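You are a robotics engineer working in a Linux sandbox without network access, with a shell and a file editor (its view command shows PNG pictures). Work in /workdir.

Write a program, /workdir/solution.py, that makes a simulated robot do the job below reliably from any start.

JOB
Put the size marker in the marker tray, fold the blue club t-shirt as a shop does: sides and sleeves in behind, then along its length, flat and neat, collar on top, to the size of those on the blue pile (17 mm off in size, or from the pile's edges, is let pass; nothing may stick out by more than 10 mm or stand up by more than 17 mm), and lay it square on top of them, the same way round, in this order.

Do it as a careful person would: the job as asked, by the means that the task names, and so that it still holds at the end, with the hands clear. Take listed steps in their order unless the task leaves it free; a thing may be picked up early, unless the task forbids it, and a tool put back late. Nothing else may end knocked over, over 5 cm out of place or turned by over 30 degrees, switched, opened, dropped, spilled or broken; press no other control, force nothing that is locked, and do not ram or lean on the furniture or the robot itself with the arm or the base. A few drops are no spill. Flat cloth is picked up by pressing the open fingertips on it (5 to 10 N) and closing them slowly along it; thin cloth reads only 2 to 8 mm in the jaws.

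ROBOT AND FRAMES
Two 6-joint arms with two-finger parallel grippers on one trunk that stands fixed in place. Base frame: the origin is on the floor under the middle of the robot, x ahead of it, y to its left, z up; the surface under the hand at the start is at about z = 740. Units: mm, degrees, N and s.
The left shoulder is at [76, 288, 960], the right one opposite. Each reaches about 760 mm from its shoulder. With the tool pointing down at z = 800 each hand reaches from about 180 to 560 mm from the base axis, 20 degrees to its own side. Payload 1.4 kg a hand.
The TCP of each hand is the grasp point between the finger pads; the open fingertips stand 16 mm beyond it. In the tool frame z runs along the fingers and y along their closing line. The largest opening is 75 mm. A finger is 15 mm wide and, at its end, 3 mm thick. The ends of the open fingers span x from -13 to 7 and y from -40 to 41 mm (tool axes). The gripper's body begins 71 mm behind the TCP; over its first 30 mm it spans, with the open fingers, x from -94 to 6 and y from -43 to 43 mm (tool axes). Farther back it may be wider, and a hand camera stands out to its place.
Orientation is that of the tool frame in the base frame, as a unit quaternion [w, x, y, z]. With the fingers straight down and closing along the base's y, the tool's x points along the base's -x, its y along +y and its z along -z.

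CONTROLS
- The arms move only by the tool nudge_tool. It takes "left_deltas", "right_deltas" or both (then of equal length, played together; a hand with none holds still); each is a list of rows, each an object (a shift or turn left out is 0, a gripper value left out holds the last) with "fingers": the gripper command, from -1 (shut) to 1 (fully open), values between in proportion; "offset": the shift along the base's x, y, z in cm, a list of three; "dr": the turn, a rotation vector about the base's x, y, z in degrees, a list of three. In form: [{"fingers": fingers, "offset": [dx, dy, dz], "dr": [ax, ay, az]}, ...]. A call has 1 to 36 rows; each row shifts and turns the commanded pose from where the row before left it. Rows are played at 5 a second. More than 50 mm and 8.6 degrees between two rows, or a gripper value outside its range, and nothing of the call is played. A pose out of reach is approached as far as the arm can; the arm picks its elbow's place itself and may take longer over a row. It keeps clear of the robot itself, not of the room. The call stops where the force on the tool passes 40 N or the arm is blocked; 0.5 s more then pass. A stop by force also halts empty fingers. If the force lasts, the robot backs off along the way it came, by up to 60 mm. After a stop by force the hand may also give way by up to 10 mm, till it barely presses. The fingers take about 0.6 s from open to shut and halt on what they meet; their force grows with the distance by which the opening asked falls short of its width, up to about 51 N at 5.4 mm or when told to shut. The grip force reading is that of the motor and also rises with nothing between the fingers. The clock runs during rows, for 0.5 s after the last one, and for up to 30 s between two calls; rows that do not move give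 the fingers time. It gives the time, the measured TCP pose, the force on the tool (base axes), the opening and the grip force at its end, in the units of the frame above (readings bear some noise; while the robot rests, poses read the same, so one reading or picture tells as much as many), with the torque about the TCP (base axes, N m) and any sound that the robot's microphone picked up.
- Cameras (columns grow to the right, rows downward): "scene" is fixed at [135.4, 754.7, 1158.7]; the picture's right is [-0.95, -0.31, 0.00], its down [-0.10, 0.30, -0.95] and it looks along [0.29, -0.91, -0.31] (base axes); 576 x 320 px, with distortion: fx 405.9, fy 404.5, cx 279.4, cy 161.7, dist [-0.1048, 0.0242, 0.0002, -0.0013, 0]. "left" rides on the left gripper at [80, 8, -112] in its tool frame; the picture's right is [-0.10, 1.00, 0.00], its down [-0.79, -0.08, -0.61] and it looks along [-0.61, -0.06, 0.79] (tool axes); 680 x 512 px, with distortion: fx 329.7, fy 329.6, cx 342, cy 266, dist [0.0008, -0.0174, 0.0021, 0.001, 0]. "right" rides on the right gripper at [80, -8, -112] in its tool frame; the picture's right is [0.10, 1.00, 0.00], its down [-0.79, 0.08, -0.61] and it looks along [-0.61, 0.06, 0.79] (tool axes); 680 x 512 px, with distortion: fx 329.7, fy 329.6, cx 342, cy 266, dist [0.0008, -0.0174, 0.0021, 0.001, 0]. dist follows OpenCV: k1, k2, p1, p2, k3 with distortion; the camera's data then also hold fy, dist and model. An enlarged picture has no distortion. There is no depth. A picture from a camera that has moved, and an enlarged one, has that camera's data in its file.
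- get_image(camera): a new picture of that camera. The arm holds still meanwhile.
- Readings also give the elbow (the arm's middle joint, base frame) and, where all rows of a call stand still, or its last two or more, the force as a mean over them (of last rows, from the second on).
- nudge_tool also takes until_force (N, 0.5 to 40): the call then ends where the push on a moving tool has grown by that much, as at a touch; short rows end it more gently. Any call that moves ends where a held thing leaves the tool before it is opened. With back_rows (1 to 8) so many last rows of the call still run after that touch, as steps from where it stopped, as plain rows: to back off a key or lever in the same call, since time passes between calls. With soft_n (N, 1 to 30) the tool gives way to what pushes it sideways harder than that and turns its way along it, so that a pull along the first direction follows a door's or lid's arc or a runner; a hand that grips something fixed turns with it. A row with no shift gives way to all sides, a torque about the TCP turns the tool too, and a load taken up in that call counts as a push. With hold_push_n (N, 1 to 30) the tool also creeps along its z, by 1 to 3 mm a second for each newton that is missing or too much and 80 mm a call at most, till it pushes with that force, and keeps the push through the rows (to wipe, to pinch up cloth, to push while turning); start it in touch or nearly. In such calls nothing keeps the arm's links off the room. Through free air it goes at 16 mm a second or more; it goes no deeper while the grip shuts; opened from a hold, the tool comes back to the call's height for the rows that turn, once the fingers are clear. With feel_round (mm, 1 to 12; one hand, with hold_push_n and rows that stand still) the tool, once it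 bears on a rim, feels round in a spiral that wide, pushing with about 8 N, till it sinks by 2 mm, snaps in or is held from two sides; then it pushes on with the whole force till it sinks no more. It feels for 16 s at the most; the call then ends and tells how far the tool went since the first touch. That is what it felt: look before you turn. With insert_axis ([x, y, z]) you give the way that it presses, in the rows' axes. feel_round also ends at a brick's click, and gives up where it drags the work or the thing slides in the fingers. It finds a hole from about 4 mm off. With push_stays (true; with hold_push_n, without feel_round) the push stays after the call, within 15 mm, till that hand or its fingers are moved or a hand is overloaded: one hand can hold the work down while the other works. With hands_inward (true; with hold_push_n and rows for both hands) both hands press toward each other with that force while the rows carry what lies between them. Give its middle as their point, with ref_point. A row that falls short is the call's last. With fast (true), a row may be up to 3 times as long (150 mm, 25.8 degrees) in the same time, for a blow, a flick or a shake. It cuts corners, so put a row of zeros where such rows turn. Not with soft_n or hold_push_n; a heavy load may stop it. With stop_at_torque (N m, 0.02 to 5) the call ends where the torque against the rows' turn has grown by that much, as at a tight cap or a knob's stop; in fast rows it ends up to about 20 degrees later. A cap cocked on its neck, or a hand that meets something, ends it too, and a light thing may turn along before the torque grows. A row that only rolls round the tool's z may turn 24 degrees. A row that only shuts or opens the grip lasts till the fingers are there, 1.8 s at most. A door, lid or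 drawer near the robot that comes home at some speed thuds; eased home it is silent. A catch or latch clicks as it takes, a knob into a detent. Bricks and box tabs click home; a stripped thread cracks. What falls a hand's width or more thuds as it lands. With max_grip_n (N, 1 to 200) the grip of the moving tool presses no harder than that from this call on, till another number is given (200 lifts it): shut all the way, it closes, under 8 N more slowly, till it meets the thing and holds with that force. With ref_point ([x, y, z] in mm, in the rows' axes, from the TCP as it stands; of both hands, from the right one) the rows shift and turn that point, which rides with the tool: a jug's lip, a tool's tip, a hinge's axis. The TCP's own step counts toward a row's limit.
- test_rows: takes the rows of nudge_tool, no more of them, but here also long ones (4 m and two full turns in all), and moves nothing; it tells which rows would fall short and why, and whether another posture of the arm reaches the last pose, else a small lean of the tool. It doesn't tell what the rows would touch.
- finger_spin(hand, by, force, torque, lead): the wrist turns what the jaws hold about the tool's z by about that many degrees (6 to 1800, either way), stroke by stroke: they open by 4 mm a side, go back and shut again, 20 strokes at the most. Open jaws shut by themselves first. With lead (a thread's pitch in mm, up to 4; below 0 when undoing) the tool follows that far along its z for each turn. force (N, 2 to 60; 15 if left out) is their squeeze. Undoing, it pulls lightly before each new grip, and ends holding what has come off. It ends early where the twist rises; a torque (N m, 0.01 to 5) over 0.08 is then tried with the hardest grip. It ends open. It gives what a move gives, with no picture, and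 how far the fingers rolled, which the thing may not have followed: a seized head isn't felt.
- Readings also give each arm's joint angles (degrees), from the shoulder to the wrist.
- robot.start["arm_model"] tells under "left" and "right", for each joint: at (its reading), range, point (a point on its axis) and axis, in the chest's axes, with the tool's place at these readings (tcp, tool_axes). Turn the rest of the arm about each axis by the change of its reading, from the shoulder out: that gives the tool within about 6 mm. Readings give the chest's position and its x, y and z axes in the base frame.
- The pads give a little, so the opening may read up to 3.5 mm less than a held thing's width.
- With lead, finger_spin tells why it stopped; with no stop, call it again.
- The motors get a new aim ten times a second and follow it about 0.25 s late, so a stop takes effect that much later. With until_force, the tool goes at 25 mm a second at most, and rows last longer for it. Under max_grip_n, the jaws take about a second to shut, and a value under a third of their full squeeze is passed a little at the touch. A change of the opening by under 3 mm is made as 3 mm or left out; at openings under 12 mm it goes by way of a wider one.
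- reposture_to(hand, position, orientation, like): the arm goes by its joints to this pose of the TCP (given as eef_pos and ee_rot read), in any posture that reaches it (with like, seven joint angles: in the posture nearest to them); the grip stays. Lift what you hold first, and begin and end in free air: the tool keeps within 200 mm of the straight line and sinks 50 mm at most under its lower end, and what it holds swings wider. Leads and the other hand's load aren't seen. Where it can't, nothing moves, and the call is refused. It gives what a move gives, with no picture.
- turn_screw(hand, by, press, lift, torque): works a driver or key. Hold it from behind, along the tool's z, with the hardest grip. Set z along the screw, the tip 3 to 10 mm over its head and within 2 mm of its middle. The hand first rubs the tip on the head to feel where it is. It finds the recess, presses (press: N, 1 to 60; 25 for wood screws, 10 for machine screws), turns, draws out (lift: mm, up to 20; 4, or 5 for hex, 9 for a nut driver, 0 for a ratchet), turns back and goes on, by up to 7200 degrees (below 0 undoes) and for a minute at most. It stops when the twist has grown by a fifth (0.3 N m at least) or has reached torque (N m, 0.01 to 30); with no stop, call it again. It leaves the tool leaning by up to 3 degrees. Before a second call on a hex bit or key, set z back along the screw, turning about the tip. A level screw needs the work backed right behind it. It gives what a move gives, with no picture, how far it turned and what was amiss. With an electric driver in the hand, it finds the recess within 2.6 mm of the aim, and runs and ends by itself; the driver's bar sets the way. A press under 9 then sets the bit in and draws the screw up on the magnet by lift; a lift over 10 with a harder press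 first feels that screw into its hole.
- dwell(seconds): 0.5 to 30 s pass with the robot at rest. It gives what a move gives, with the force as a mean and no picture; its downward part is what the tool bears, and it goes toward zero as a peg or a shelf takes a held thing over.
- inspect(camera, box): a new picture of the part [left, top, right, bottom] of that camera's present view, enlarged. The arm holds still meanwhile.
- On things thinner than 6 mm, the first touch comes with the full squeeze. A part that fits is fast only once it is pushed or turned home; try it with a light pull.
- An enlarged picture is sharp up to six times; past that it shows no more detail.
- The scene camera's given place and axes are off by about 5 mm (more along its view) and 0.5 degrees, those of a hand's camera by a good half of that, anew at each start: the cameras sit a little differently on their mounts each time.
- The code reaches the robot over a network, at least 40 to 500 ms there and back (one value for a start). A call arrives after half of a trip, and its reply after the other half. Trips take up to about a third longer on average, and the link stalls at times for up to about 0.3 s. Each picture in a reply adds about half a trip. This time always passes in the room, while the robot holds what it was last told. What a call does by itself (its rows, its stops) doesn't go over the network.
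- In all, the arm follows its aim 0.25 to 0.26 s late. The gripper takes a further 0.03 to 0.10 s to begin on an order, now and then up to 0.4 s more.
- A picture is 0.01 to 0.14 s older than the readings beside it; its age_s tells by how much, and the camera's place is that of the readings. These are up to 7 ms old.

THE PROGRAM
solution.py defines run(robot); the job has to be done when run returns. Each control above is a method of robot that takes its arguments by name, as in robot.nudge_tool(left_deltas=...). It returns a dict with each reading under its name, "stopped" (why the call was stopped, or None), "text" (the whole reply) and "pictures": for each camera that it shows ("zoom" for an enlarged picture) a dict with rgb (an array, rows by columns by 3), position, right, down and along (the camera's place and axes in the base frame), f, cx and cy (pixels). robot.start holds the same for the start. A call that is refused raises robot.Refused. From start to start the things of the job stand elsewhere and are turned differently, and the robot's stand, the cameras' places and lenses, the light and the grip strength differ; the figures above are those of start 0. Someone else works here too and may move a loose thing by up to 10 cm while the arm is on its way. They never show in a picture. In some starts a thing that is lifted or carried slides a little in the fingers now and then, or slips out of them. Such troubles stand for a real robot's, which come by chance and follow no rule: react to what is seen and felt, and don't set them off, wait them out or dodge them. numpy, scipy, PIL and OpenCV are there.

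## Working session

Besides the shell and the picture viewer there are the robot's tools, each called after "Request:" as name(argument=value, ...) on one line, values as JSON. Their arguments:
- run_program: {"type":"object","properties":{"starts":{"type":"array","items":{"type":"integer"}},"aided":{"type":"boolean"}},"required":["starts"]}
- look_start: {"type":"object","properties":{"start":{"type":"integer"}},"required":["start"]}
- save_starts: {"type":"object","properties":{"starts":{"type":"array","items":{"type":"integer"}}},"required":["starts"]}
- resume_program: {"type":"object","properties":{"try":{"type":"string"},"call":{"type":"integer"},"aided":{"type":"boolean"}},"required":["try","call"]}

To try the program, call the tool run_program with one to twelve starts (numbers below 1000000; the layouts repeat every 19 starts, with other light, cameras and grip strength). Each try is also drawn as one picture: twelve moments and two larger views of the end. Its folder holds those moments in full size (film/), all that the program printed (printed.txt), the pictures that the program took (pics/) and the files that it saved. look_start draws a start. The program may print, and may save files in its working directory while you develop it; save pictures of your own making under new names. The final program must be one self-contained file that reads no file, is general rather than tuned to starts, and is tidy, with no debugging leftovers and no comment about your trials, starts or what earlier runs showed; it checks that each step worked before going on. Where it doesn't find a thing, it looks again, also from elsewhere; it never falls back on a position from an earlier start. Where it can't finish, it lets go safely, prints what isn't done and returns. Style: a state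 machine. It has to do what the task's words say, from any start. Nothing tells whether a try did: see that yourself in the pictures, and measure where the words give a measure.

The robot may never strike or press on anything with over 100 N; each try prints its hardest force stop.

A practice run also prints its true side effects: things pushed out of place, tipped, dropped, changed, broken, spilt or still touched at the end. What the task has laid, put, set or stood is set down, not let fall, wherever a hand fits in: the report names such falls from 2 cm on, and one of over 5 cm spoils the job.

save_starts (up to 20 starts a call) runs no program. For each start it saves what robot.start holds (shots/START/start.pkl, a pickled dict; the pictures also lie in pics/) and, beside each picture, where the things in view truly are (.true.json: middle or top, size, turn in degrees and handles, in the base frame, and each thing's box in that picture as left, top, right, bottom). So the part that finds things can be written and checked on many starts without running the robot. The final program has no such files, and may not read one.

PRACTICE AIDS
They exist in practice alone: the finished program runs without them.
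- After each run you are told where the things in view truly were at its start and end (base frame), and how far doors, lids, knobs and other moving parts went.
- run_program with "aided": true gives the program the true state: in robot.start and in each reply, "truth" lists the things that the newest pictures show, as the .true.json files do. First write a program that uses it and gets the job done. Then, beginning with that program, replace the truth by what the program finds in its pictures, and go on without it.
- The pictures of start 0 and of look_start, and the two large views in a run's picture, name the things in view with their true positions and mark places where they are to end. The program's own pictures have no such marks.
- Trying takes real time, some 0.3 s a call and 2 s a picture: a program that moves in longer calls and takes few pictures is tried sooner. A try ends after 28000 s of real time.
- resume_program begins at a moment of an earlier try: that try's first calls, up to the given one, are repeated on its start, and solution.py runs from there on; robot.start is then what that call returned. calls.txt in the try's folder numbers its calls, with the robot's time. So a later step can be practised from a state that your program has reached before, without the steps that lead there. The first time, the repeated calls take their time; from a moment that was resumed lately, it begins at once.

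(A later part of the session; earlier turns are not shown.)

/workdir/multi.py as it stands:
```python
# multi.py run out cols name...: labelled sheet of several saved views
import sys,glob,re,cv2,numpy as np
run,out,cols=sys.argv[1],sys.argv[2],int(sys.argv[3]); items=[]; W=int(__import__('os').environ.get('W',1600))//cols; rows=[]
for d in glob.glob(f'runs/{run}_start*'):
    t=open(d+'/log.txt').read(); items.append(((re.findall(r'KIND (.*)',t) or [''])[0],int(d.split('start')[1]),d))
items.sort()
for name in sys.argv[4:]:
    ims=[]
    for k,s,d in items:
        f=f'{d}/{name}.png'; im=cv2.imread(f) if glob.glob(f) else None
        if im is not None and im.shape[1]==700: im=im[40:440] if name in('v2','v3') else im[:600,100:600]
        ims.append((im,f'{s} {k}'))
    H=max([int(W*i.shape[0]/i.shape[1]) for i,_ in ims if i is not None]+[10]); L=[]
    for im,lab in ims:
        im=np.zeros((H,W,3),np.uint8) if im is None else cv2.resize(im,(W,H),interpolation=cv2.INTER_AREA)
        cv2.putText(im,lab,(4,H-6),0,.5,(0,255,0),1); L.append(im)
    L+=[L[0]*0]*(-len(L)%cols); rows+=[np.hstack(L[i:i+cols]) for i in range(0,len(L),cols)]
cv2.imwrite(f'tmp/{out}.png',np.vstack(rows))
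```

View /workdir/tmp/a.png

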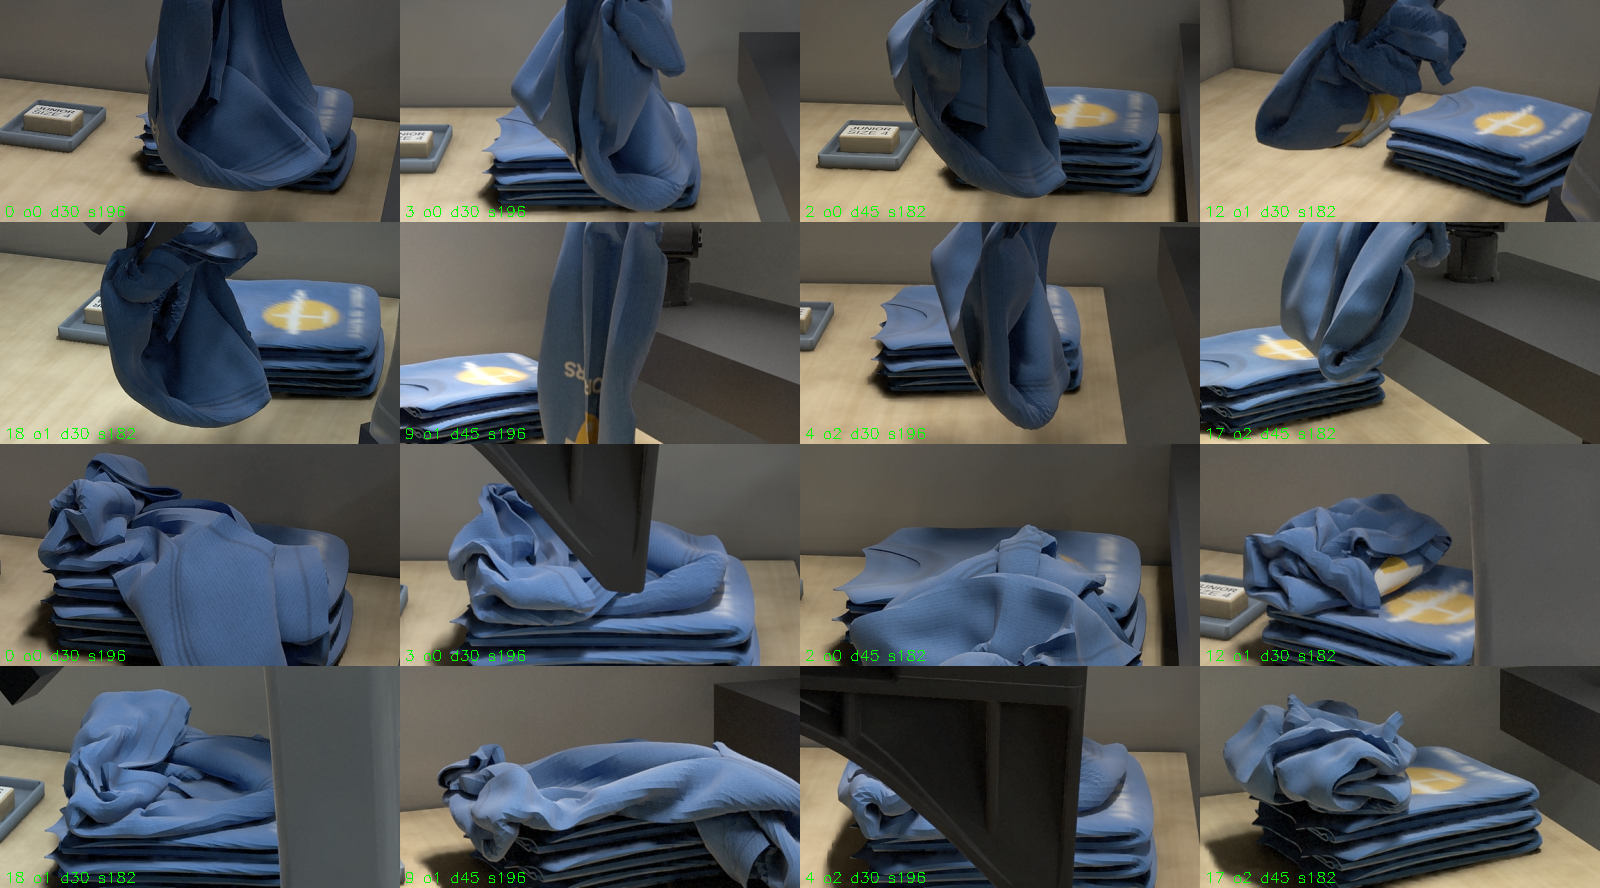

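View /workdir/tmp/b.png

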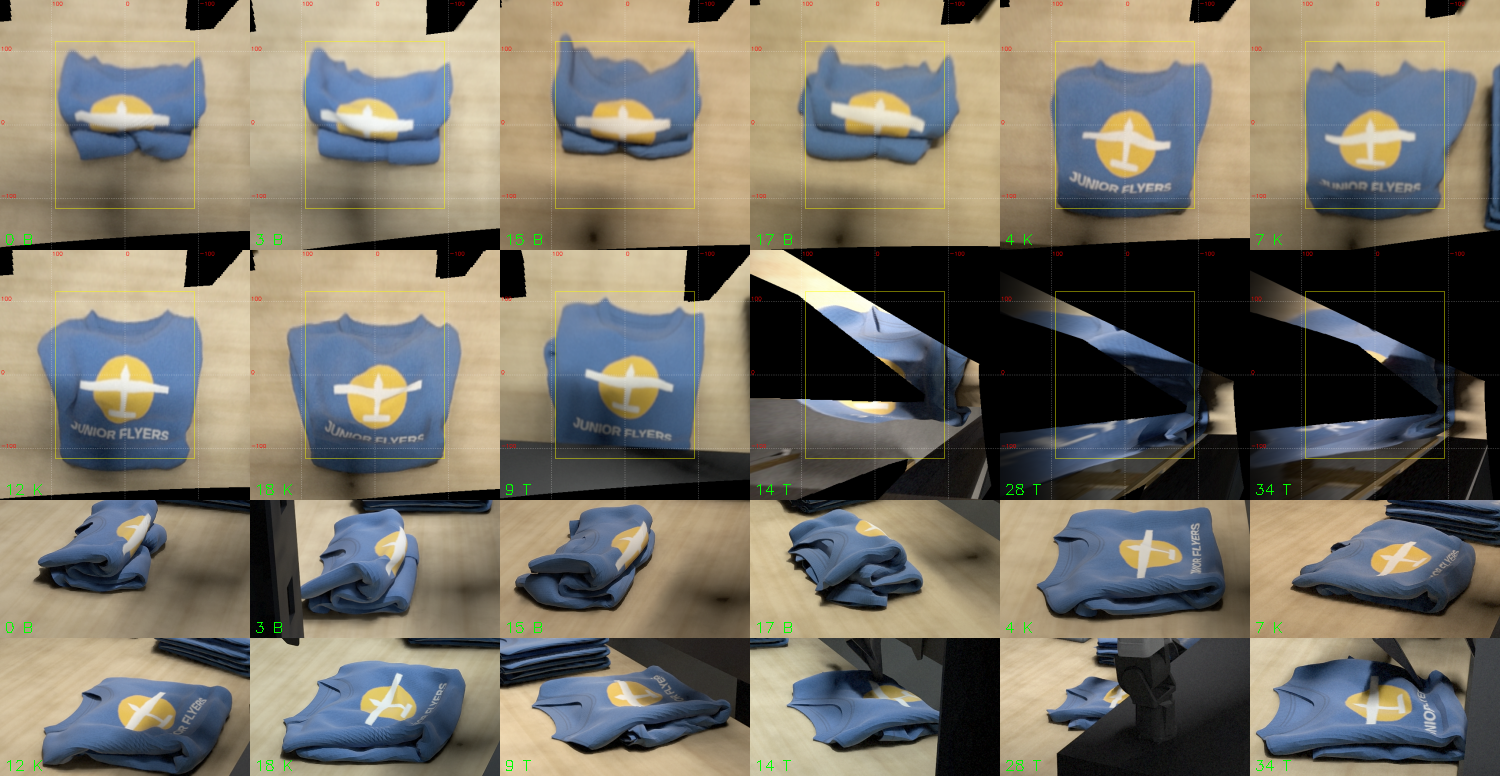

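```bash
cd /workdir
for s in 4 7 12 18; do echo == $s; grep -A40 "found v4" runs/020_start$s/log.txt | grep -E "found|span|truth|\[(lift|lay|pinch)" | sed 's/truth centre=\[[^]]*\]//; s/lies_open=[0-9.]*//; s/F\[[^]]*\]//g; s/t=[0-9.]* rt=[0-9]*//' | uniq | cut -c1-170 | head -12; done; ls runs/020_start7/pics | tail -22 | grep png | tr '\n' ' '
```

```text
== 4
found v4 [465.7  23.6   3.9] [ 89.4  84.7 -88.7  96.2] off [ 5.7  3.6 -2.1]
    top_z=764 own_corners=[[233, 17, 742], [235, -60, 742], [565, 79, 745], [574, -45, 741]]  neck=[660, 26, 742]
47 [pinch {'left': 40, 'right': 40} push10 n4 wait7]  stopped in row 10 (right hand): the held thing left the tool; the comm | l [456.4  50.7 746.6]  w8.1 g7.8 | r [463.7
    top_z=765 own_corners=[[247, 17, 742], [253, -59, 742], [555, 78, 745], [563, -45, 741]]  neck=[649, 25, 742]
    top_z=765 own_corners=[[248, 17, 742], [255, -60, 742], [555, 78, 745], [563, -45, 741]]  neck=[649, 25, 742]
span 91.23785174859864 66.10971621877918
49 [lift]   | l [502.3  64.9 980.9]  w4.6 g52.3 | r [507.2 -22.9 982. ]  w5.2 g36.6
    top_z=994 own_corners=[[477, 54, 769], [493, -60, 763], [521, 43, 846], [489, 4, 833]]  neck=[528, 8, 786]
    top_z=995 own_corners=[[481, 55, 769], [491, -62, 765], [518, 42, 847], [486, 3, 833]]  neck=[522, 7, 787]
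51 [lay]   | l [287.   49.7 766.9]  w4.3 g52.2 | r [294.3 -39.2 765. ]  w5.2 g36.6
    top_z=782 own_corners=[[441, 51, 745], [457, -70, 743], [412, 31, 762], [408, 2, 745]]  neck=[471, 1, 742]
    top_z=781 own_corners=[[443, 52, 744], [457, -70, 742], [415, 31, 761], [408, 2, 745]]  neck=[473, 1, 742]
== 7
found v4 [464.5  33.9   0.8] [ 87.8  89.8 -91.7  90.7] off [ 9.5 13.9 -5.2]
48 [pinch {'left': 40, 'right': 40} push10 n4 wait7]   | l [462.5  66.  744.1]  w3.6 g56.8 | r [457.   -3.2 746. ]  w2.8 g57.0
    top_z=766 own_corners=[[247, 72, 742], [249, 5, 741], [571, 79, 745], [547, -35, 741]]  neck=[639, 26, 742]
span 90.70812761052122 69.50790626734772
49 [lift]   | l [504.1  74.2 976. ]  w3.4 g57.1 | r [502.   -8.1 980.5]  w2.8 g56.9
    top_z=993 own_corners=[[496, 66, 764], [468, -23, 757], [506, -16, 787], [493, 41, 839]]  neck=[525, 32, 790]
    top_z=992 own_corners=[[476, 68, 763], [445, -17, 758], [488, -13, 786], [479, 43, 838]]  neck=[504, 34, 787]
51 [lay]   | l [290.8  79.  767.5]  w3.4 g56.5 | r [289.6  -7.6 764.5]  w2.8 g57.0
    top_z=783 own_corners=[[443, 75, 747], [435, -15, 742], [447, -22, 745], [389, 42, 745]]  neck=[452, 39, 743]
    top_z=781 own_corners=[[445, 75, 746], [435, -15, 742], [447, -22, 744], [389, 42, 745]]  neck=[452, 39, 743]
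    top_z=783 own_corners=[[445, 75, 746], [435, -15, 742], [447, -22, 744], [389, 42, 745]]  neck=[452, 39, 743]
== 12
found v4 [458.8  24.7   4.1] [ 89.4  81.8 -88.9  98.3] off [ 3.8  4.7 -1.9]
    top_z=763 own_corners=[[233, 9, 742], [232, -54, 742], [565, 76, 745], [573, -50, 741]]  neck=[657, 26, 742]
48 [pinch {'left': 40, 'right': 40} push10 n4 wait7]  stopped in row 10 (left hand): the held thing left the tool; the comma | l [450.5  47.8 747.3]  w9.5 g0.1 | r [457.1
    top_z=766 own_corners=[[250, 10, 742], [254, -51, 742], [556, 75, 745], [565, -49, 741]]  neck=[648, 25, 742]
    top_z=766 own_corners=[[253, 8, 742], [260, -52, 742], [555, 75, 745], [563, -50, 741]]  neck=[646, 22, 742]
span 90.46517238960143 67.18505177350337
50 [lift]   | l [495.7  60.3 982. ]  w3.5 g57.6 | r [501.2 -26.3 980.2]  w3.5 g57.7
    top_z=995 own_corners=[[482, 56, 773], [501, -13, 777], [502, 52, 843], [491, 26, 808]]  neck=[540, 17, 789]
    top_z=996 own_corners=[[482, 57, 773], [498, -17, 777], [506, 51, 843], [492, 27, 808]]  neck=[530, 17, 788]
52 [lay]   | l [282.3  44.7 766.1]  w3.5 g58.1 | r [289.3 -43.8 766.8]  w3.5 g57.9
    top_z=786 own_corners=[[441, 50, 745], [444, -40, 753], [411, 26, 762], [417, 21, 751]]  neck=[467, 8, 742]
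    top_z=784 own_corners=[[441, 50, 743], [445, -40, 752], [412, 26, 761], [417, 21, 751]]  neck=[468, 8, 742]
== 18
found v4 [465.3  24.7   3.5] [ 88.   86.5 -91.   93.7] off [10.3  4.7 -2.5]
    top_z=766 own_corners=[[247, 29, 742], [253, -57, 741], [581, 75, 745], [586, -46, 741]]  neck=[673, 26, 742]
48 [pinch {'left': 40, 'right': 40} push10 n4 wait7]   | l [456.7  56.2 745. ]  w7.0 g7.8 | r [464.9  -6.  744.8]  w8.1 g7.2
    top_z=767 own_corners=[[263, 34, 742], [276, -51, 742], [570, 76, 745], [577, -45, 741]]  neck=[663, 28, 742]
span 90.3754969790617 62.72581887281815
49 [lift]   | l [502.7  69.2 977. ]  w3.5 g58.9 | r [504.6 -16.6 978.4]  w4.6 g52.3
    top_z=994 own_corners=[[492, 99, 767], [502, -59, 763], [526, 31, 839], [514, 20, 811]]  neck=[549, 15, 789]
    top_z=993 own_corners=[[494, 102, 767], [492, -58, 763], [523, 32, 839], [511, 21, 811]]  neck=[540, 15, 788]
51 [lay]   | l [291.   61.8 764.9]  w3.3 g58.8 | r [293.  -25.8 763.5]  w4.6 g52.9
    top_z=786 own_corners=[[452, 111, 747], [428, -81, 752], [420, 31, 751], [438, 28, 746]]  neck=[483, 16, 742]
    top_z=785 own_corners=[[452, 111, 747], [431, -82, 752], [420, 31, 751], [439, 28, 746]]  neck=[484, 16, 742]
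    top_z=788 own_corners=[[452, 111, 747], [430, -82, 752], [420, 31, 751], [439, 28, 746]]  neck=[484, 16, 742]
031_right.png 044_left.png 045_right.png 055_left.png 056_right.png 058_left.png 059_right.png 066_scene.png 075_right.png 076_scene.png 077_zoom.png 
```

```bash
cd /workdir; ls; cat core.py
```

```text
cal1.py
cal2.py
cal3.py
cal4.py
cal5.py
core.py
crop.py
dev.py
devkit.py
e1.py
e10.py
e11.py
e12.py
e13.py
e14.py
e15.py
e16.py
e17.py
e18.py
e19.py
e2.py
e3.py
e4.py
e5.py
e6.py
e7.py
e8.py
e9.py
fake.py
kin.py
lib0.py
mk.sh
multi.py
ops1.py
ops2.py
ops3.py
ops4.py
ops5.py
ops6.py
ops7.py
ops8.py
part2.py
pics
res.py
runs
sheet.py
shots
show.sh
solution.py
start0
t1.py
t10.py
t11.py
t12.py
t13.py
t2.py
t3.py
t4.py
t5.py
t6.py
t7.py
t8.py
t9.py
tips.py
tmp
vis.py
from collections import namedtuple

import cv2
import numpy as np
from scipy.ndimage import map_coordinates
from scipy.spatial import cKDTree
from scipy.spatial.transform import Rotation

UP = np.array([0.0, 0.0, 1.0])
HANDS = ("left", "right")
TABLE_Z = 740.0
CLOTH_Z = 743.0

# Half the outline of the shirt lying flat, as (toward the collar, to the left) from its middle, and its printed disc.
HEM = -226.0
HALF_OUTLINE = np.array([(HEM, 0), (HEM, 166.5), (38, 166.6), (22.6, 203.7), (113.4, 260.9), (124.5, 252.9),
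                         (157.2, 197.3), (181, 153.1), (203.4, 96.9), (214.9, 68.2), (227.3, 54.2),
                         (216.1, 36.1), (210.9, 0)])
OUTLINE = np.vstack([HALF_OUTLINE, (HALF_OUTLINE * [1, -1])[-2:0:-1]])
DISC_ALONG, DISC_RADIUS = 83.8, 42.3


class Trouble(Exception):
    """A step that could not be done."""


# ---------------------------------------------------------------- geometry

Pose = namedtuple("Pose", "tip axes")  # the point between the fingertips, and the tool's axes as columns
TIP = np.array([-2.0, 0.0, 16.0])      # that point in the tool frame


def cross(a, b):
    return np.array([a[1] * b[2] - a[2] * b[1], a[2] * b[0] - a[0] * b[2], a[0] * b[1] - a[1] * b[0]])


def turn(degrees):
    return cv2.Rodrigues(np.radians(np.asarray(degrees, float)))[0]


def turn_between(first, second):
    return np.degrees(Rotation.from_matrix(second @ first.T).as_rotvec())


def toward(degrees):
    return np.array([np.cos(np.radians(degrees)), np.sin(np.radians(degrees)), 0.0])


def bearing(vector):
    return np.degrees(np.arctan2(vector[1], vector[0]))


def wrapped(degrees):
    return (degrees + 180) % 360 - 180


def tool_axes(facing, lean=0.0, heading=0.0):
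    """Fingers down and closing across `facing`, then leant so that they point out toward `heading`."""
    return turn(lean * toward(heading - 90)) @ turn(facing * UP) @ np.diag([-1.0, 1.0, -1.0])


def blend(first, second, share):
    return Pose(first.tip + share * (second.tip - first.tip),
                turn(share * turn_between(first.axes, second.axes)) @ first.axes)


class Frame(namedtuple("Frame", "x y yaw")):
    """A place and a heading on the table."""

    def at(self, along, across, z=CLOTH_Z):
        return np.array([self.x, self.y, z]) + along * toward(self.yaw) + across * toward(self.yaw + 90)

    def moved(self, along, across=0.0, yaw=0.0):
        return Frame(*self.at(along, across)[:2], self.yaw + yaw)

    def local(self, points):
        return (np.asarray(points)[..., :2] - [self.x, self.y]) @ turn(self.yaw * UP)[:2, :2]

    def world(self, points):
        return np.asarray(points) @ turn(self.yaw * UP)[:2, :2].T + [self.x, self.y]


# ---------------------------------------------------------------- the arms

class Arm:
    """Kinematics of one arm, with a model of how its true pose differs from its readings."""

    UPPER, FORE, WRIST, HAND, SIDE, ELBOW_BEND = 264.0, 252.24, 74.0, 166.3, 44.0, 13.76
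    LIMITS = np.array([(-110, 110), (-88, 118), (5, 146), (-88, 88), (2, 178), (-118, 118)])
    SAG, PLAY = np.array([0.04, -0.02, 0.37, 0.65]), np.array([0.0, 0.0, 0.12, 0.15])
    PIVOT = np.array([400.0, 0.0, 800.0])
    # Errors: six joint zeros, shift and turn of the mount, shift and turn of the hand camera.
    USUAL = np.array([0, 0, 0, 0, 0, 0, 4, 0, 4, 0, -1.1, 0, 0, 0, 0, 0, 0, 0.0])
    SPREAD = np.array([0.4, 0.7, 1, 4, 2.5, 3, 12, 5, 5, 0.35, 0.5, 0.35, 2.8, 2, 4, 0.3, 0.3, 0.2])
    # Balls that cover the gripper and its camera: x, y, z in the tool frame, radius.
    BALLS = np.array([(80, 0, -112, 20), (40, 0, -125, 12), (-8, 28, -82, 20), (-8, -28, -82, 20),
                      (-80, 28, -86, 18), (-80, -28, -86, 18), (-44, 28, -86, 18), (-44, -28, -86, 18),
                      (-80, 0, -86, 18), (-45, 0, -50, 22), (-18, 0, -25, 18), (-3, 0, 6, 10)], float)

    def __init__(self, base):
        self.base = np.array(base, float)
        self.errors = self.USUAL.copy()

    def chain(self, joints):
        """Shoulder, elbow, both wrist points, the arm plane's normal, the wrist's yaw axis and the tool's pose."""
        swing, shoulder, elbow, pitch, yaw, roll = np.radians(joints)
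        out = np.array([np.cos(swing), np.sin(swing), 0.0])
        normal = cross(UP, out)
        upper, fore, link = (np.sin(a) * out + np.cos(a) * UP for a in (
            shoulder, shoulder + np.pi - elbow - np.radians(self.ELBOW_BEND), shoulder + np.pi - elbow + pitch))
        points = self.base + np.cumsum([20 * out, self.UPPER * upper, self.FORE * fore, self.WRIST * link], axis=0)
        pivot = cross(normal, link)
        z = np.sin(yaw) * link - np.cos(yaw) * normal
        x = np.cos(roll) * pivot + np.sin(roll) * cross(z, pivot)
        axes = np.array([x, cross(z, x), z]).T
        return points, normal, pivot, Pose(points[3] + self.HAND * z + self.SIDE * x + axes @ TIP, axes)

    def joints(self, pose):
        """Joint angles for a pose as read, and the degrees to spare at the tightest joint."""
        x, _, z = pose.axes.T
        wrist = pose.tip - pose.axes @ TIP - self.HAND * z - self.SIDE * x - self.base
        swing = np.arctan2(wrist[1], wrist[0])
        out = np.array([np.cos(swing), np.sin(swing), 0.0])
        normal = cross(UP, out)
        dip = np.arctan2(-z[2], z @ out)
        link = np.cos(dip) * out - np.sin(dip) * UP
        radius, height = (wrist - self.WRIST * link) @ out - 20, wrist[2] - self.WRIST * link[2]
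        wanted = np.hypot(radius, height)
        span = np.clip(wanted, 30, self.UPPER + self.FORE - 0.01)
        elbow = np.degrees(np.arccos((self.UPPER ** 2 + self.FORE ** 2 - span ** 2) / (2 * self.UPPER * self.FORE)))
        shoulder = np.degrees(np.arctan2(radius, height)
                              - np.arccos((self.UPPER ** 2 + span ** 2 - self.FORE ** 2) / (2 * self.UPPER * span)))
        elbow -= self.ELBOW_BEND
        pivot = cross(normal, link)
        joints = np.array([np.degrees(swing), shoulder, elbow, np.degrees(dip) - shoulder + elbow - 90,
                           90 + np.degrees(np.arcsin(np.clip(z @ normal, -1, 1))),
                           np.degrees(np.arctan2(cross(pivot, x) @ z, pivot @ x))])
        return joints, self.spare(joints) - abs(wanted - span)

    def spare(self, joints):
        return np.minimum(joints - self.LIMITS[:, 0], self.LIMITS[:, 1] - joints).min()

    def droop(self, joints):
        """Degrees by which the joints give under the arm's own weight."""
        points, normal, pivot, pose = self.chain(joints)
        centres = np.vstack([(points[:3] + points[1:]) / 2, points[3] + 50 * pose.axes[:, 2]])
        weights = np.array([1.4, 1.0, 0.47, 1.2]) * 9.81e-3
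        torques = np.array([cross(weights[i:] @ (centres[i:] - points[i]), -UP) @ axis
                            for i, axis in enumerate((normal, -normal, normal, -pivot))])
        return np.r_[0, self.SAG * torques + self.PLAY * np.tanh(torques / 0.1), 0]
< truncated lines 258-328 >
...ed.shape, np.uint8)
        for points in hidden or []:
            cv2.fillConvexPoly(self.clear, cv2.convexHull(self.project(points, np.inf).astype(np.int32)), 0)
        self.clear = cv2.erode(self.clear, np.ones((17, 17), np.uint8))

    def project(self, points, widest=2.2):
        x, y, z = np.moveaxis((np.asarray(points, float) - self.centre) @ self.axes, -1, 0)
        x, y = x / np.maximum(z, 1), y / np.maximum(z, 1)
        square = np.minimum(x * x + y * y, 2.2)
        outside = (z <= 1) | (x * x + y * y > widest)
        k1, k2, p1, p2, k3 = self.distortion
        radial = 1 + square * (k1 + square * (k2 + square * k3))
        x, y = (x * radial + 2 * p1 * x * y + p2 * (square + 2 * x * x),
                y * radial + 2 * p2 * x * y + p1 * (square + 2 * y * y))
        pixels = np.stack([x, y], -1) * np.diag(self.lens)[:2] + self.lens[:2, 2]
        pixels[outside] = -1e4
        return pixels

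    def rays(self, pixels):
        flat = cv2.undistortPoints(np.asarray(pixels, float).reshape(-1, 1, 2), self.lens, self.distortion)[:, 0]
        return np.c_[flat, np.ones(len(flat))]

    def on_plane(self, pixels, z):
        return hit_plane(self.centre, self.rays(pixels) @ self.axes.T, z)

    def sample(self, image, points):
        """The values of an image at a grid of points in the room; 0 outside the picture."""
        pixels = self.project(points).astype(np.float32)
        return cv2.remap(image, pixels[..., 0], pixels[..., 1], cv2.INTER_LINEAR)

    def cloth_or_table(self, points):
        """1 where a point shows blue cloth, -1 where it shows wood, 0 where it shows neither."""
        kind = (self.blueness > 0.16).astype(np.float32) - (self.blueness < -0.16)
        return self.sample(kind * self.clear, points)

    def cloth_edges(self):
        """Pixels where blue cloth borders on wood or yellow print, and the directions out of the cloth there."""
        mask = cv2.morphologyEx((self.blueness > 0.1).astype(np.uint8), cv2.MORPH_OPEN, np.ones((3, 3)))
        contours = [c[:, 0].astype(float) for c in cv2.findContours(mask, cv2.RETR_LIST, cv2.CHAIN_APPROX_NONE)[0]
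                    if len(c) >= 60]
        if not contours:
            return np.zeros((0, 2)), np.zeros((0, 2))
        pixels = np.vstack([c[::2] for c in contours])
        normals = np.vstack([(np.roll(c, -3, 0) - np.roll(c, 3, 0))[::2, ::-1] * [-1, 1] for c in contours])
        normals /= np.linalg.norm(normals, axis=1)[:, None] + 1e-9
        across = (pixels[:, None] + np.arange(-5, 5.1, 0.5)[:, None] * normals[:, None])[..., ::-1].transpose(2, 0, 1)
        blueness, red = (map_coordinates(image, across, order=1, mode="nearest") for image in (self.blueness, self.red))
        good = ((blueness[:, 0] > 0.18) & (blueness[:, -1] < -0.14) & (red[:, -1] > 1.4 * red[:, 0])
                & (map_coordinates(self.clear, across, order=0).min(axis=1) > 0))
        outside = np.clip((red - red[:, :1]) / (red[:, -1:] - red[:, :1] + 1e-6), 0, 1).sum(axis=1)
        return (pixels + (5.25 - 0.5 * outside)[:, None] * normals)[good], normals[good]


def edges_on(view, z):
    """The cloth's edges in a view as points at height z, with their outward normals."""
    pixels, normals = view.cloth_edges()
    if not len(pixels):
        return np.zeros((0, 2)), np.zeros((0, 2))
    points = view.on_plane(pixels, z)[:, :2]
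    along = view.on_plane(pixels + normals[:, ::-1] * [1, -1], z)[:, :2] - points
    normals = along[:, ::-1] * [1, -1]
    return points, normals / (np.linalg.norm(normals, axis=1)[:, None] + 1e-9)


def hit_plane(centre, directions, z):
    return centre + directions * ((z - centre[2]) / np.minimum(directions[:, 2], -1e-3))[:, None]


def grid_on(frame, along, across, z):
    """Points of a level grid: rows run along the frame, columns across it."""
    flat = frame.world(np.stack(np.meshgrid(along, across, indexing="ij"), -1))
    return np.dstack([flat, np.full(flat.shape[:2], z)])


def gripper_hulls(opening):
    """Convex parts of the gripper that its own camera sees, in the tool frame."""
    half = opening / 2
    finger = np.array([(4, half, 16), (4, half + 3, 16), (-8, half, 16), (10, half + 24, -66), (10, half, -66),
                       (8, half + 16, -45), (-40, half, -10), (-90, half, -66), (-20, half + 24, -75)])
    body = np.array([(x, y, z) for x in (14, -60) for y in (-46, 46) for z in (-66, -90)], float)
    return [finger, finger * [1, -1, 1], body]


# ---------------------------------------------------------------- the flat shirt as a measure

Shirt = namedtuple("Shirt", "frame folds")  # each fold: the bearing of its outward normal, its distance from the middle


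def visible_edges(folds=()):
    """Points on the edges that the shirt shows from above, their outward normals, and the fold they lie on or -1."""
    corners = [(corner, -1) for corner in OUTLINE]
    for index, (angle, distance) in enumerate(folds):
        kept = []
        for (start, owner), (end, _) in zip(corners, corners[1:] + corners[:1]):
            before, after = start @ toward(angle)[:2] - distance, end @ toward(angle)[:2] - distance
            if before <= 0:
                kept.append((start, owner))
            if (before <= 0) != (after <= 0):
                kept.append((start + before / (before - after) * (end - start), index if before <= 0 else owner))
        corners = kept
    ring = np.array([toward(angle)[:2] for angle in range(0, 360, 2)])
    points, normals, owners = [[DISC_ALONG, 0] + DISC_RADIUS * ring], [-ring], [np.full(len(ring), -1)]
    for (start, owner), (end, _) in zip(corners, corners[1:] + corners[:1]):
        length = np.linalg.norm(end - start) + 1e-9
        shares = np.arange(0.75, length, 1.5) / length
        points.append(start + shares[:, None] * (end - start))
        normals.append(np.tile((end - start)[::-1] * [-1, 1] / length, (len(shares), 1)))
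        owners.append(np.full(len(shares), owner))
    return np.vstack(points), np.vstack(normals), np.concatenate(owners)


EDGE_POINTS, EDGE_NORMALS, _ = visible_edges()
EDGE_TREE = cKDTree(EDGE_POINTS)


def match_shirt(views, cell=8.0):
    """Where the flat shirt best explains the blue and the wood in these views, and how much of it does."""
    xs, ys = np.arange(0, 1100, cell), np.arange(-800, 800, cell)
    grid = grid_on(Frame(0, 0, 0), xs, ys, CLOTH_Z)
    seen = np.clip(sum(view.cloth_or_table(grid) for view in views), -1, 1)
    half = int(340 / cell)
    best = (-np.inf, None)
    for yaw in range(-180, 180, 5):
        shape = np.zeros((2 * half + 1,) * 2, np.uint8)
        cv2.fillPoly(shape, [np.round(Frame(0, 0, yaw).world(OUTLINE)[:, ::-1] / cell + half).astype(int)], 1)
        kernel = 2.0 * shape - cv2.dilate(shape, cv2.getStructuringElement(cv2.MORPH_ELLIPSE, (11, 11)))
        score = cv2.filter2D(seen, -1, kernel / np.abs(kernel).sum(), borderType=cv2.BORDER_CONSTANT)
        row, column = np.unravel_index(score.argmax(), score.shape)
        if score[row, column] > best[0]:
            best = (score[row, column], Frame(xs[row], ys[column], yaw))
    return best[1], best[0]


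Fix = namedtuple("Fix", "centre axes weights share")


def fix_camera(view, shirt):
    """The camera's pose in the shirt's frame, from the outline, with weights that tell how well each part is known."""
    pixels, normals = view.cloth_edges()
    if len(pixels) < 150:
        return None
    rays = [view.rays(pixels + step) for step in ((0, 0), (1, 0), (0, 1), normals)]
    start_centre, start_axes = np.r_[shirt.local(view.centre), view.centre[2]], turn(-shirt.yaw * UP) @ view.axes

    def cast(change, directions):
        return hit_plane(start_centre + change[:3], directions @ (turn(change[3:] / 5) @ start_axes).T, CLOTH_Z)[:, :2]

    change = np.zeros(6)
    for reach in (40, 30, 20, 14, 10, 7, 5, 4, 3, 2, 1.5, 1, 1):
        points, beside, below, outward = (cast(change, directions) for directions in rays)
        distance, nearest = EDGE_TREE.query(points)
        normal = EDGE_NORMALS[nearest]
        per_pixel = np.hypot(((beside - points) * normal).sum(1), ((below - points) * normal).sum(1)) + 1e-6
        miss = ((points - EDGE_POINTS[nearest]) * normal).sum(1) / per_pixel
        far = np.maximum(np.abs(miss), (distance - 2) / per_pixel / 2)
        weight = (distance < 120) * (np.abs(((outward - points) * normal).sum(1)) > 0.7 * per_pixel)
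        weight = weight / (1 + (far / reach) ** 2) ** 2
        slopes = np.stack([((cast(change + step, rays[0]) - points) * normal).sum(1) / per_pixel / 0.1
                           for step in 0.1 * np.eye(6)], 1)
        information = slopes.T @ (slopes * weight[:, None])
        damping = np.eye(6) * 3 * (reach / 22) ** 2
        change -= np.linalg.solve(information + damping, slopes.T @ (weight * miss) + damping @ change)
    if (far < 1.5).sum() < 150:
        return None
    doubt = 6 * np.linalg.inv(information + 1e-6 * np.eye(6)) + 0.25 * np.eye(6)
    return Fix(start_centre + change[:3], turn(change[3:] / 5) @ start_axes,
               np.linalg.cholesky(np.linalg.inv(doubt)).T, (far < 1.5).mean())


def least_squares(residuals, start, rounds=6, step=0.01):
    """Gauss-Newton on residuals(x), which gives robustly weighted groups and a plain prior."""
    x = np.array(start, float)
    for done in range(rounds):
        groups, prior = residuals(x)
        size = np.sqrt((groups ** 2).mean(axis=1))
        weight = 1 / np.sqrt(1 + (size / (2 * max(np.median(size), 1))) ** 4)[:, None] if done else 1.0
        now = np.r_[(groups * weight).ravel(), prior]
        slopes = np.stack([(np.r_[(g * weight).ravel(), p] - now) / step
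                           for g, p in (residuals(x + d) for d in step * np.eye(len(x)))], 1)
        x -= np.linalg.lstsq(slopes, now, rcond=None)[0]
    return x, np.sqrt((residuals(x)[0] ** 2).mean(axis=1))


# ---------------------------------------------------------------- the robot

class Rig:
    """Moves the hands to true poses and takes pictures with true camera poses."""

    def __init__(self, robot):
        self.robot, self.state = robot, robot.start
        self.arms = {"left": Arm((60, 300, 960)), "right": Arm((60, -300, 960))}

    def reading(self, hand):
        w, x, y, z = self.state[hand + "_ee_rot"]
        axes = Rotation.from_quat([x, y, z, w]).as_matrix()
        return Pose(np.array(self.state[hand + "_eef_pos"], float) + axes @ TIP, axes)

    def pose(self, hand):
        return self.arms[hand].true_pose(self.reading(hand))

    def opening(self, hand):
        return self.state[hand + "_gripper_width"]

    def play(self, rows, **options):
        """Plays rows for one or both hands; tells whether they all ran."""
        for first in range(0, len(next(iter(rows.values()))), 36):
            self.state = self.robot.nudge_tool(
                **{hand + "_deltas": rows[hand][first:first + 36] for hand in rows}, **options)
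            if self.state["stopped"]:
                return False
        return True

    def rows_along(self, ways, step):
        """Rows that take each hand through its list of true poses, side by side."""
        rows = {hand: [] for hand in ways}
        at = {hand: self.pose(hand) for hand in ways}
        read = {hand: self.reading(hand) for hand in ways}
        for goals in zip(*ways.values()):
            goals = dict(zip(ways, goals))
            count = int(max(max(np.linalg.norm(goals[hand].tip - at[hand].tip) / step,
                                np.linalg.norm(turn_between(at[hand].axes, goals[hand].axes)) / 7)
                            for hand in ways)) + 1
            for hand in ways:
                for share in np.arange(1, count + 1) / count:
                    then = self.arms[hand].reading_for(blend(at[hand], goals[hand], share))
                    shift = (then.tip - then.axes @ TIP) - (read[hand].tip - read[hand].axes @ TIP)
                    twist = turn_between(read[hand].axes, then.axes)
                    cut = min(1.0, 49 / (np.linalg.norm(shift) + 1e-9), 8.5 / (np.linalg.norm(twist) + 1e-9))
                    rows[hand].append({"offset": list(cut * shift / 10), "dr": list(cut * twist)})
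                    read[hand] = blend(read[hand], then, cut)
            at = goals
        return rows

    def move(self, ways, step=40.0, openings=None, **options):
        ways = {hand: way if isinstance(way, list) else [way] for hand, way in ways.items()}
        rows = self.rows_along(ways, step)
        for hand, opening in (openings or {}).items():
            rows[hand][0]["fingers"] = finger_command(opening)
        return self.play(rows, **options)

    def settle(self, goals, within=1.5):
        for _ in range(3):
            off = {hand: goal for hand, goal in goals.items() if np.linalg.norm(goal.tip - self.pose(hand).tip) > within}
            if not off:
                return
            self.move(off)

    def look(self, camera):
        picture = self.robot.get_image(camera=camera)["pictures"][camera]
        return View(picture) if camera == "scene" else self.hand_view(camera, picture)

    def hand_view(self, hand, picture):
        reading, arm = self.reading(hand), self.arms[hand]
        view = View(picture, [reading.tip + (hull - TIP) @ reading.axes.T for hull in gripper_hulls(self.opening(hand))])
        joints = arm.joints(reading)[0]
        view.hand, view.joints = hand, joints + arm.droop(joints)
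        view.mount = reading.axes.T @ (view.centre - reading.tip), reading.axes.T @ view.axes
        view.centre, view.axes = self.camera(view, arm.errors)
        return view

    def camera(self, view, errors):
        pose = self.arms[view.hand].placed(view.joints, errors)
        return pose.tip + pose.axes @ (view.mount[0] + errors[12:15]), pose.axes @ turn(errors[15:18]) @ view.mount[1]

    def calibrate(self, sightings, shirt):
        """Fits both arms' errors and the shirt's place to (view, fix) pairs; gives the place and each pair's misfit."""
        usual, spread = np.tile(Arm.USUAL, 2), np.tile(Arm.SPREAD, 2)

        def residuals(x):
            frame, errors = Frame(*x[:3]), dict(zip(HANDS, x[3:].reshape(2, -1)))
            back, groups = turn(-frame.yaw * UP), []
            for view, fix in sightings:
                centre, axes = self.camera(view, errors[view.hand])
                twist = np.degrees(cv2.Rodrigues(fix.axes @ (back @ axes).T)[0].ravel())
                groups.append(fix.weights @ np.r_[fix.centre - np.r_[frame.local(centre), centre[2]], 5 * twist])
            return np.array(groups), (x[3:] - usual) / spread

        x, misfit = least_squares(residuals, np.r_[shirt, self.arms["left"].errors, self.arms["right"].errors])
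        for hand, errors in zip(HANDS, x[3:].reshape(2, -1)):
            self.arms[hand].errors = errors
        return Frame(*x[:3]), misfit


def finger_command(opening):
    return float(np.clip(opening / 37.5 - 1, -1, 1))
```

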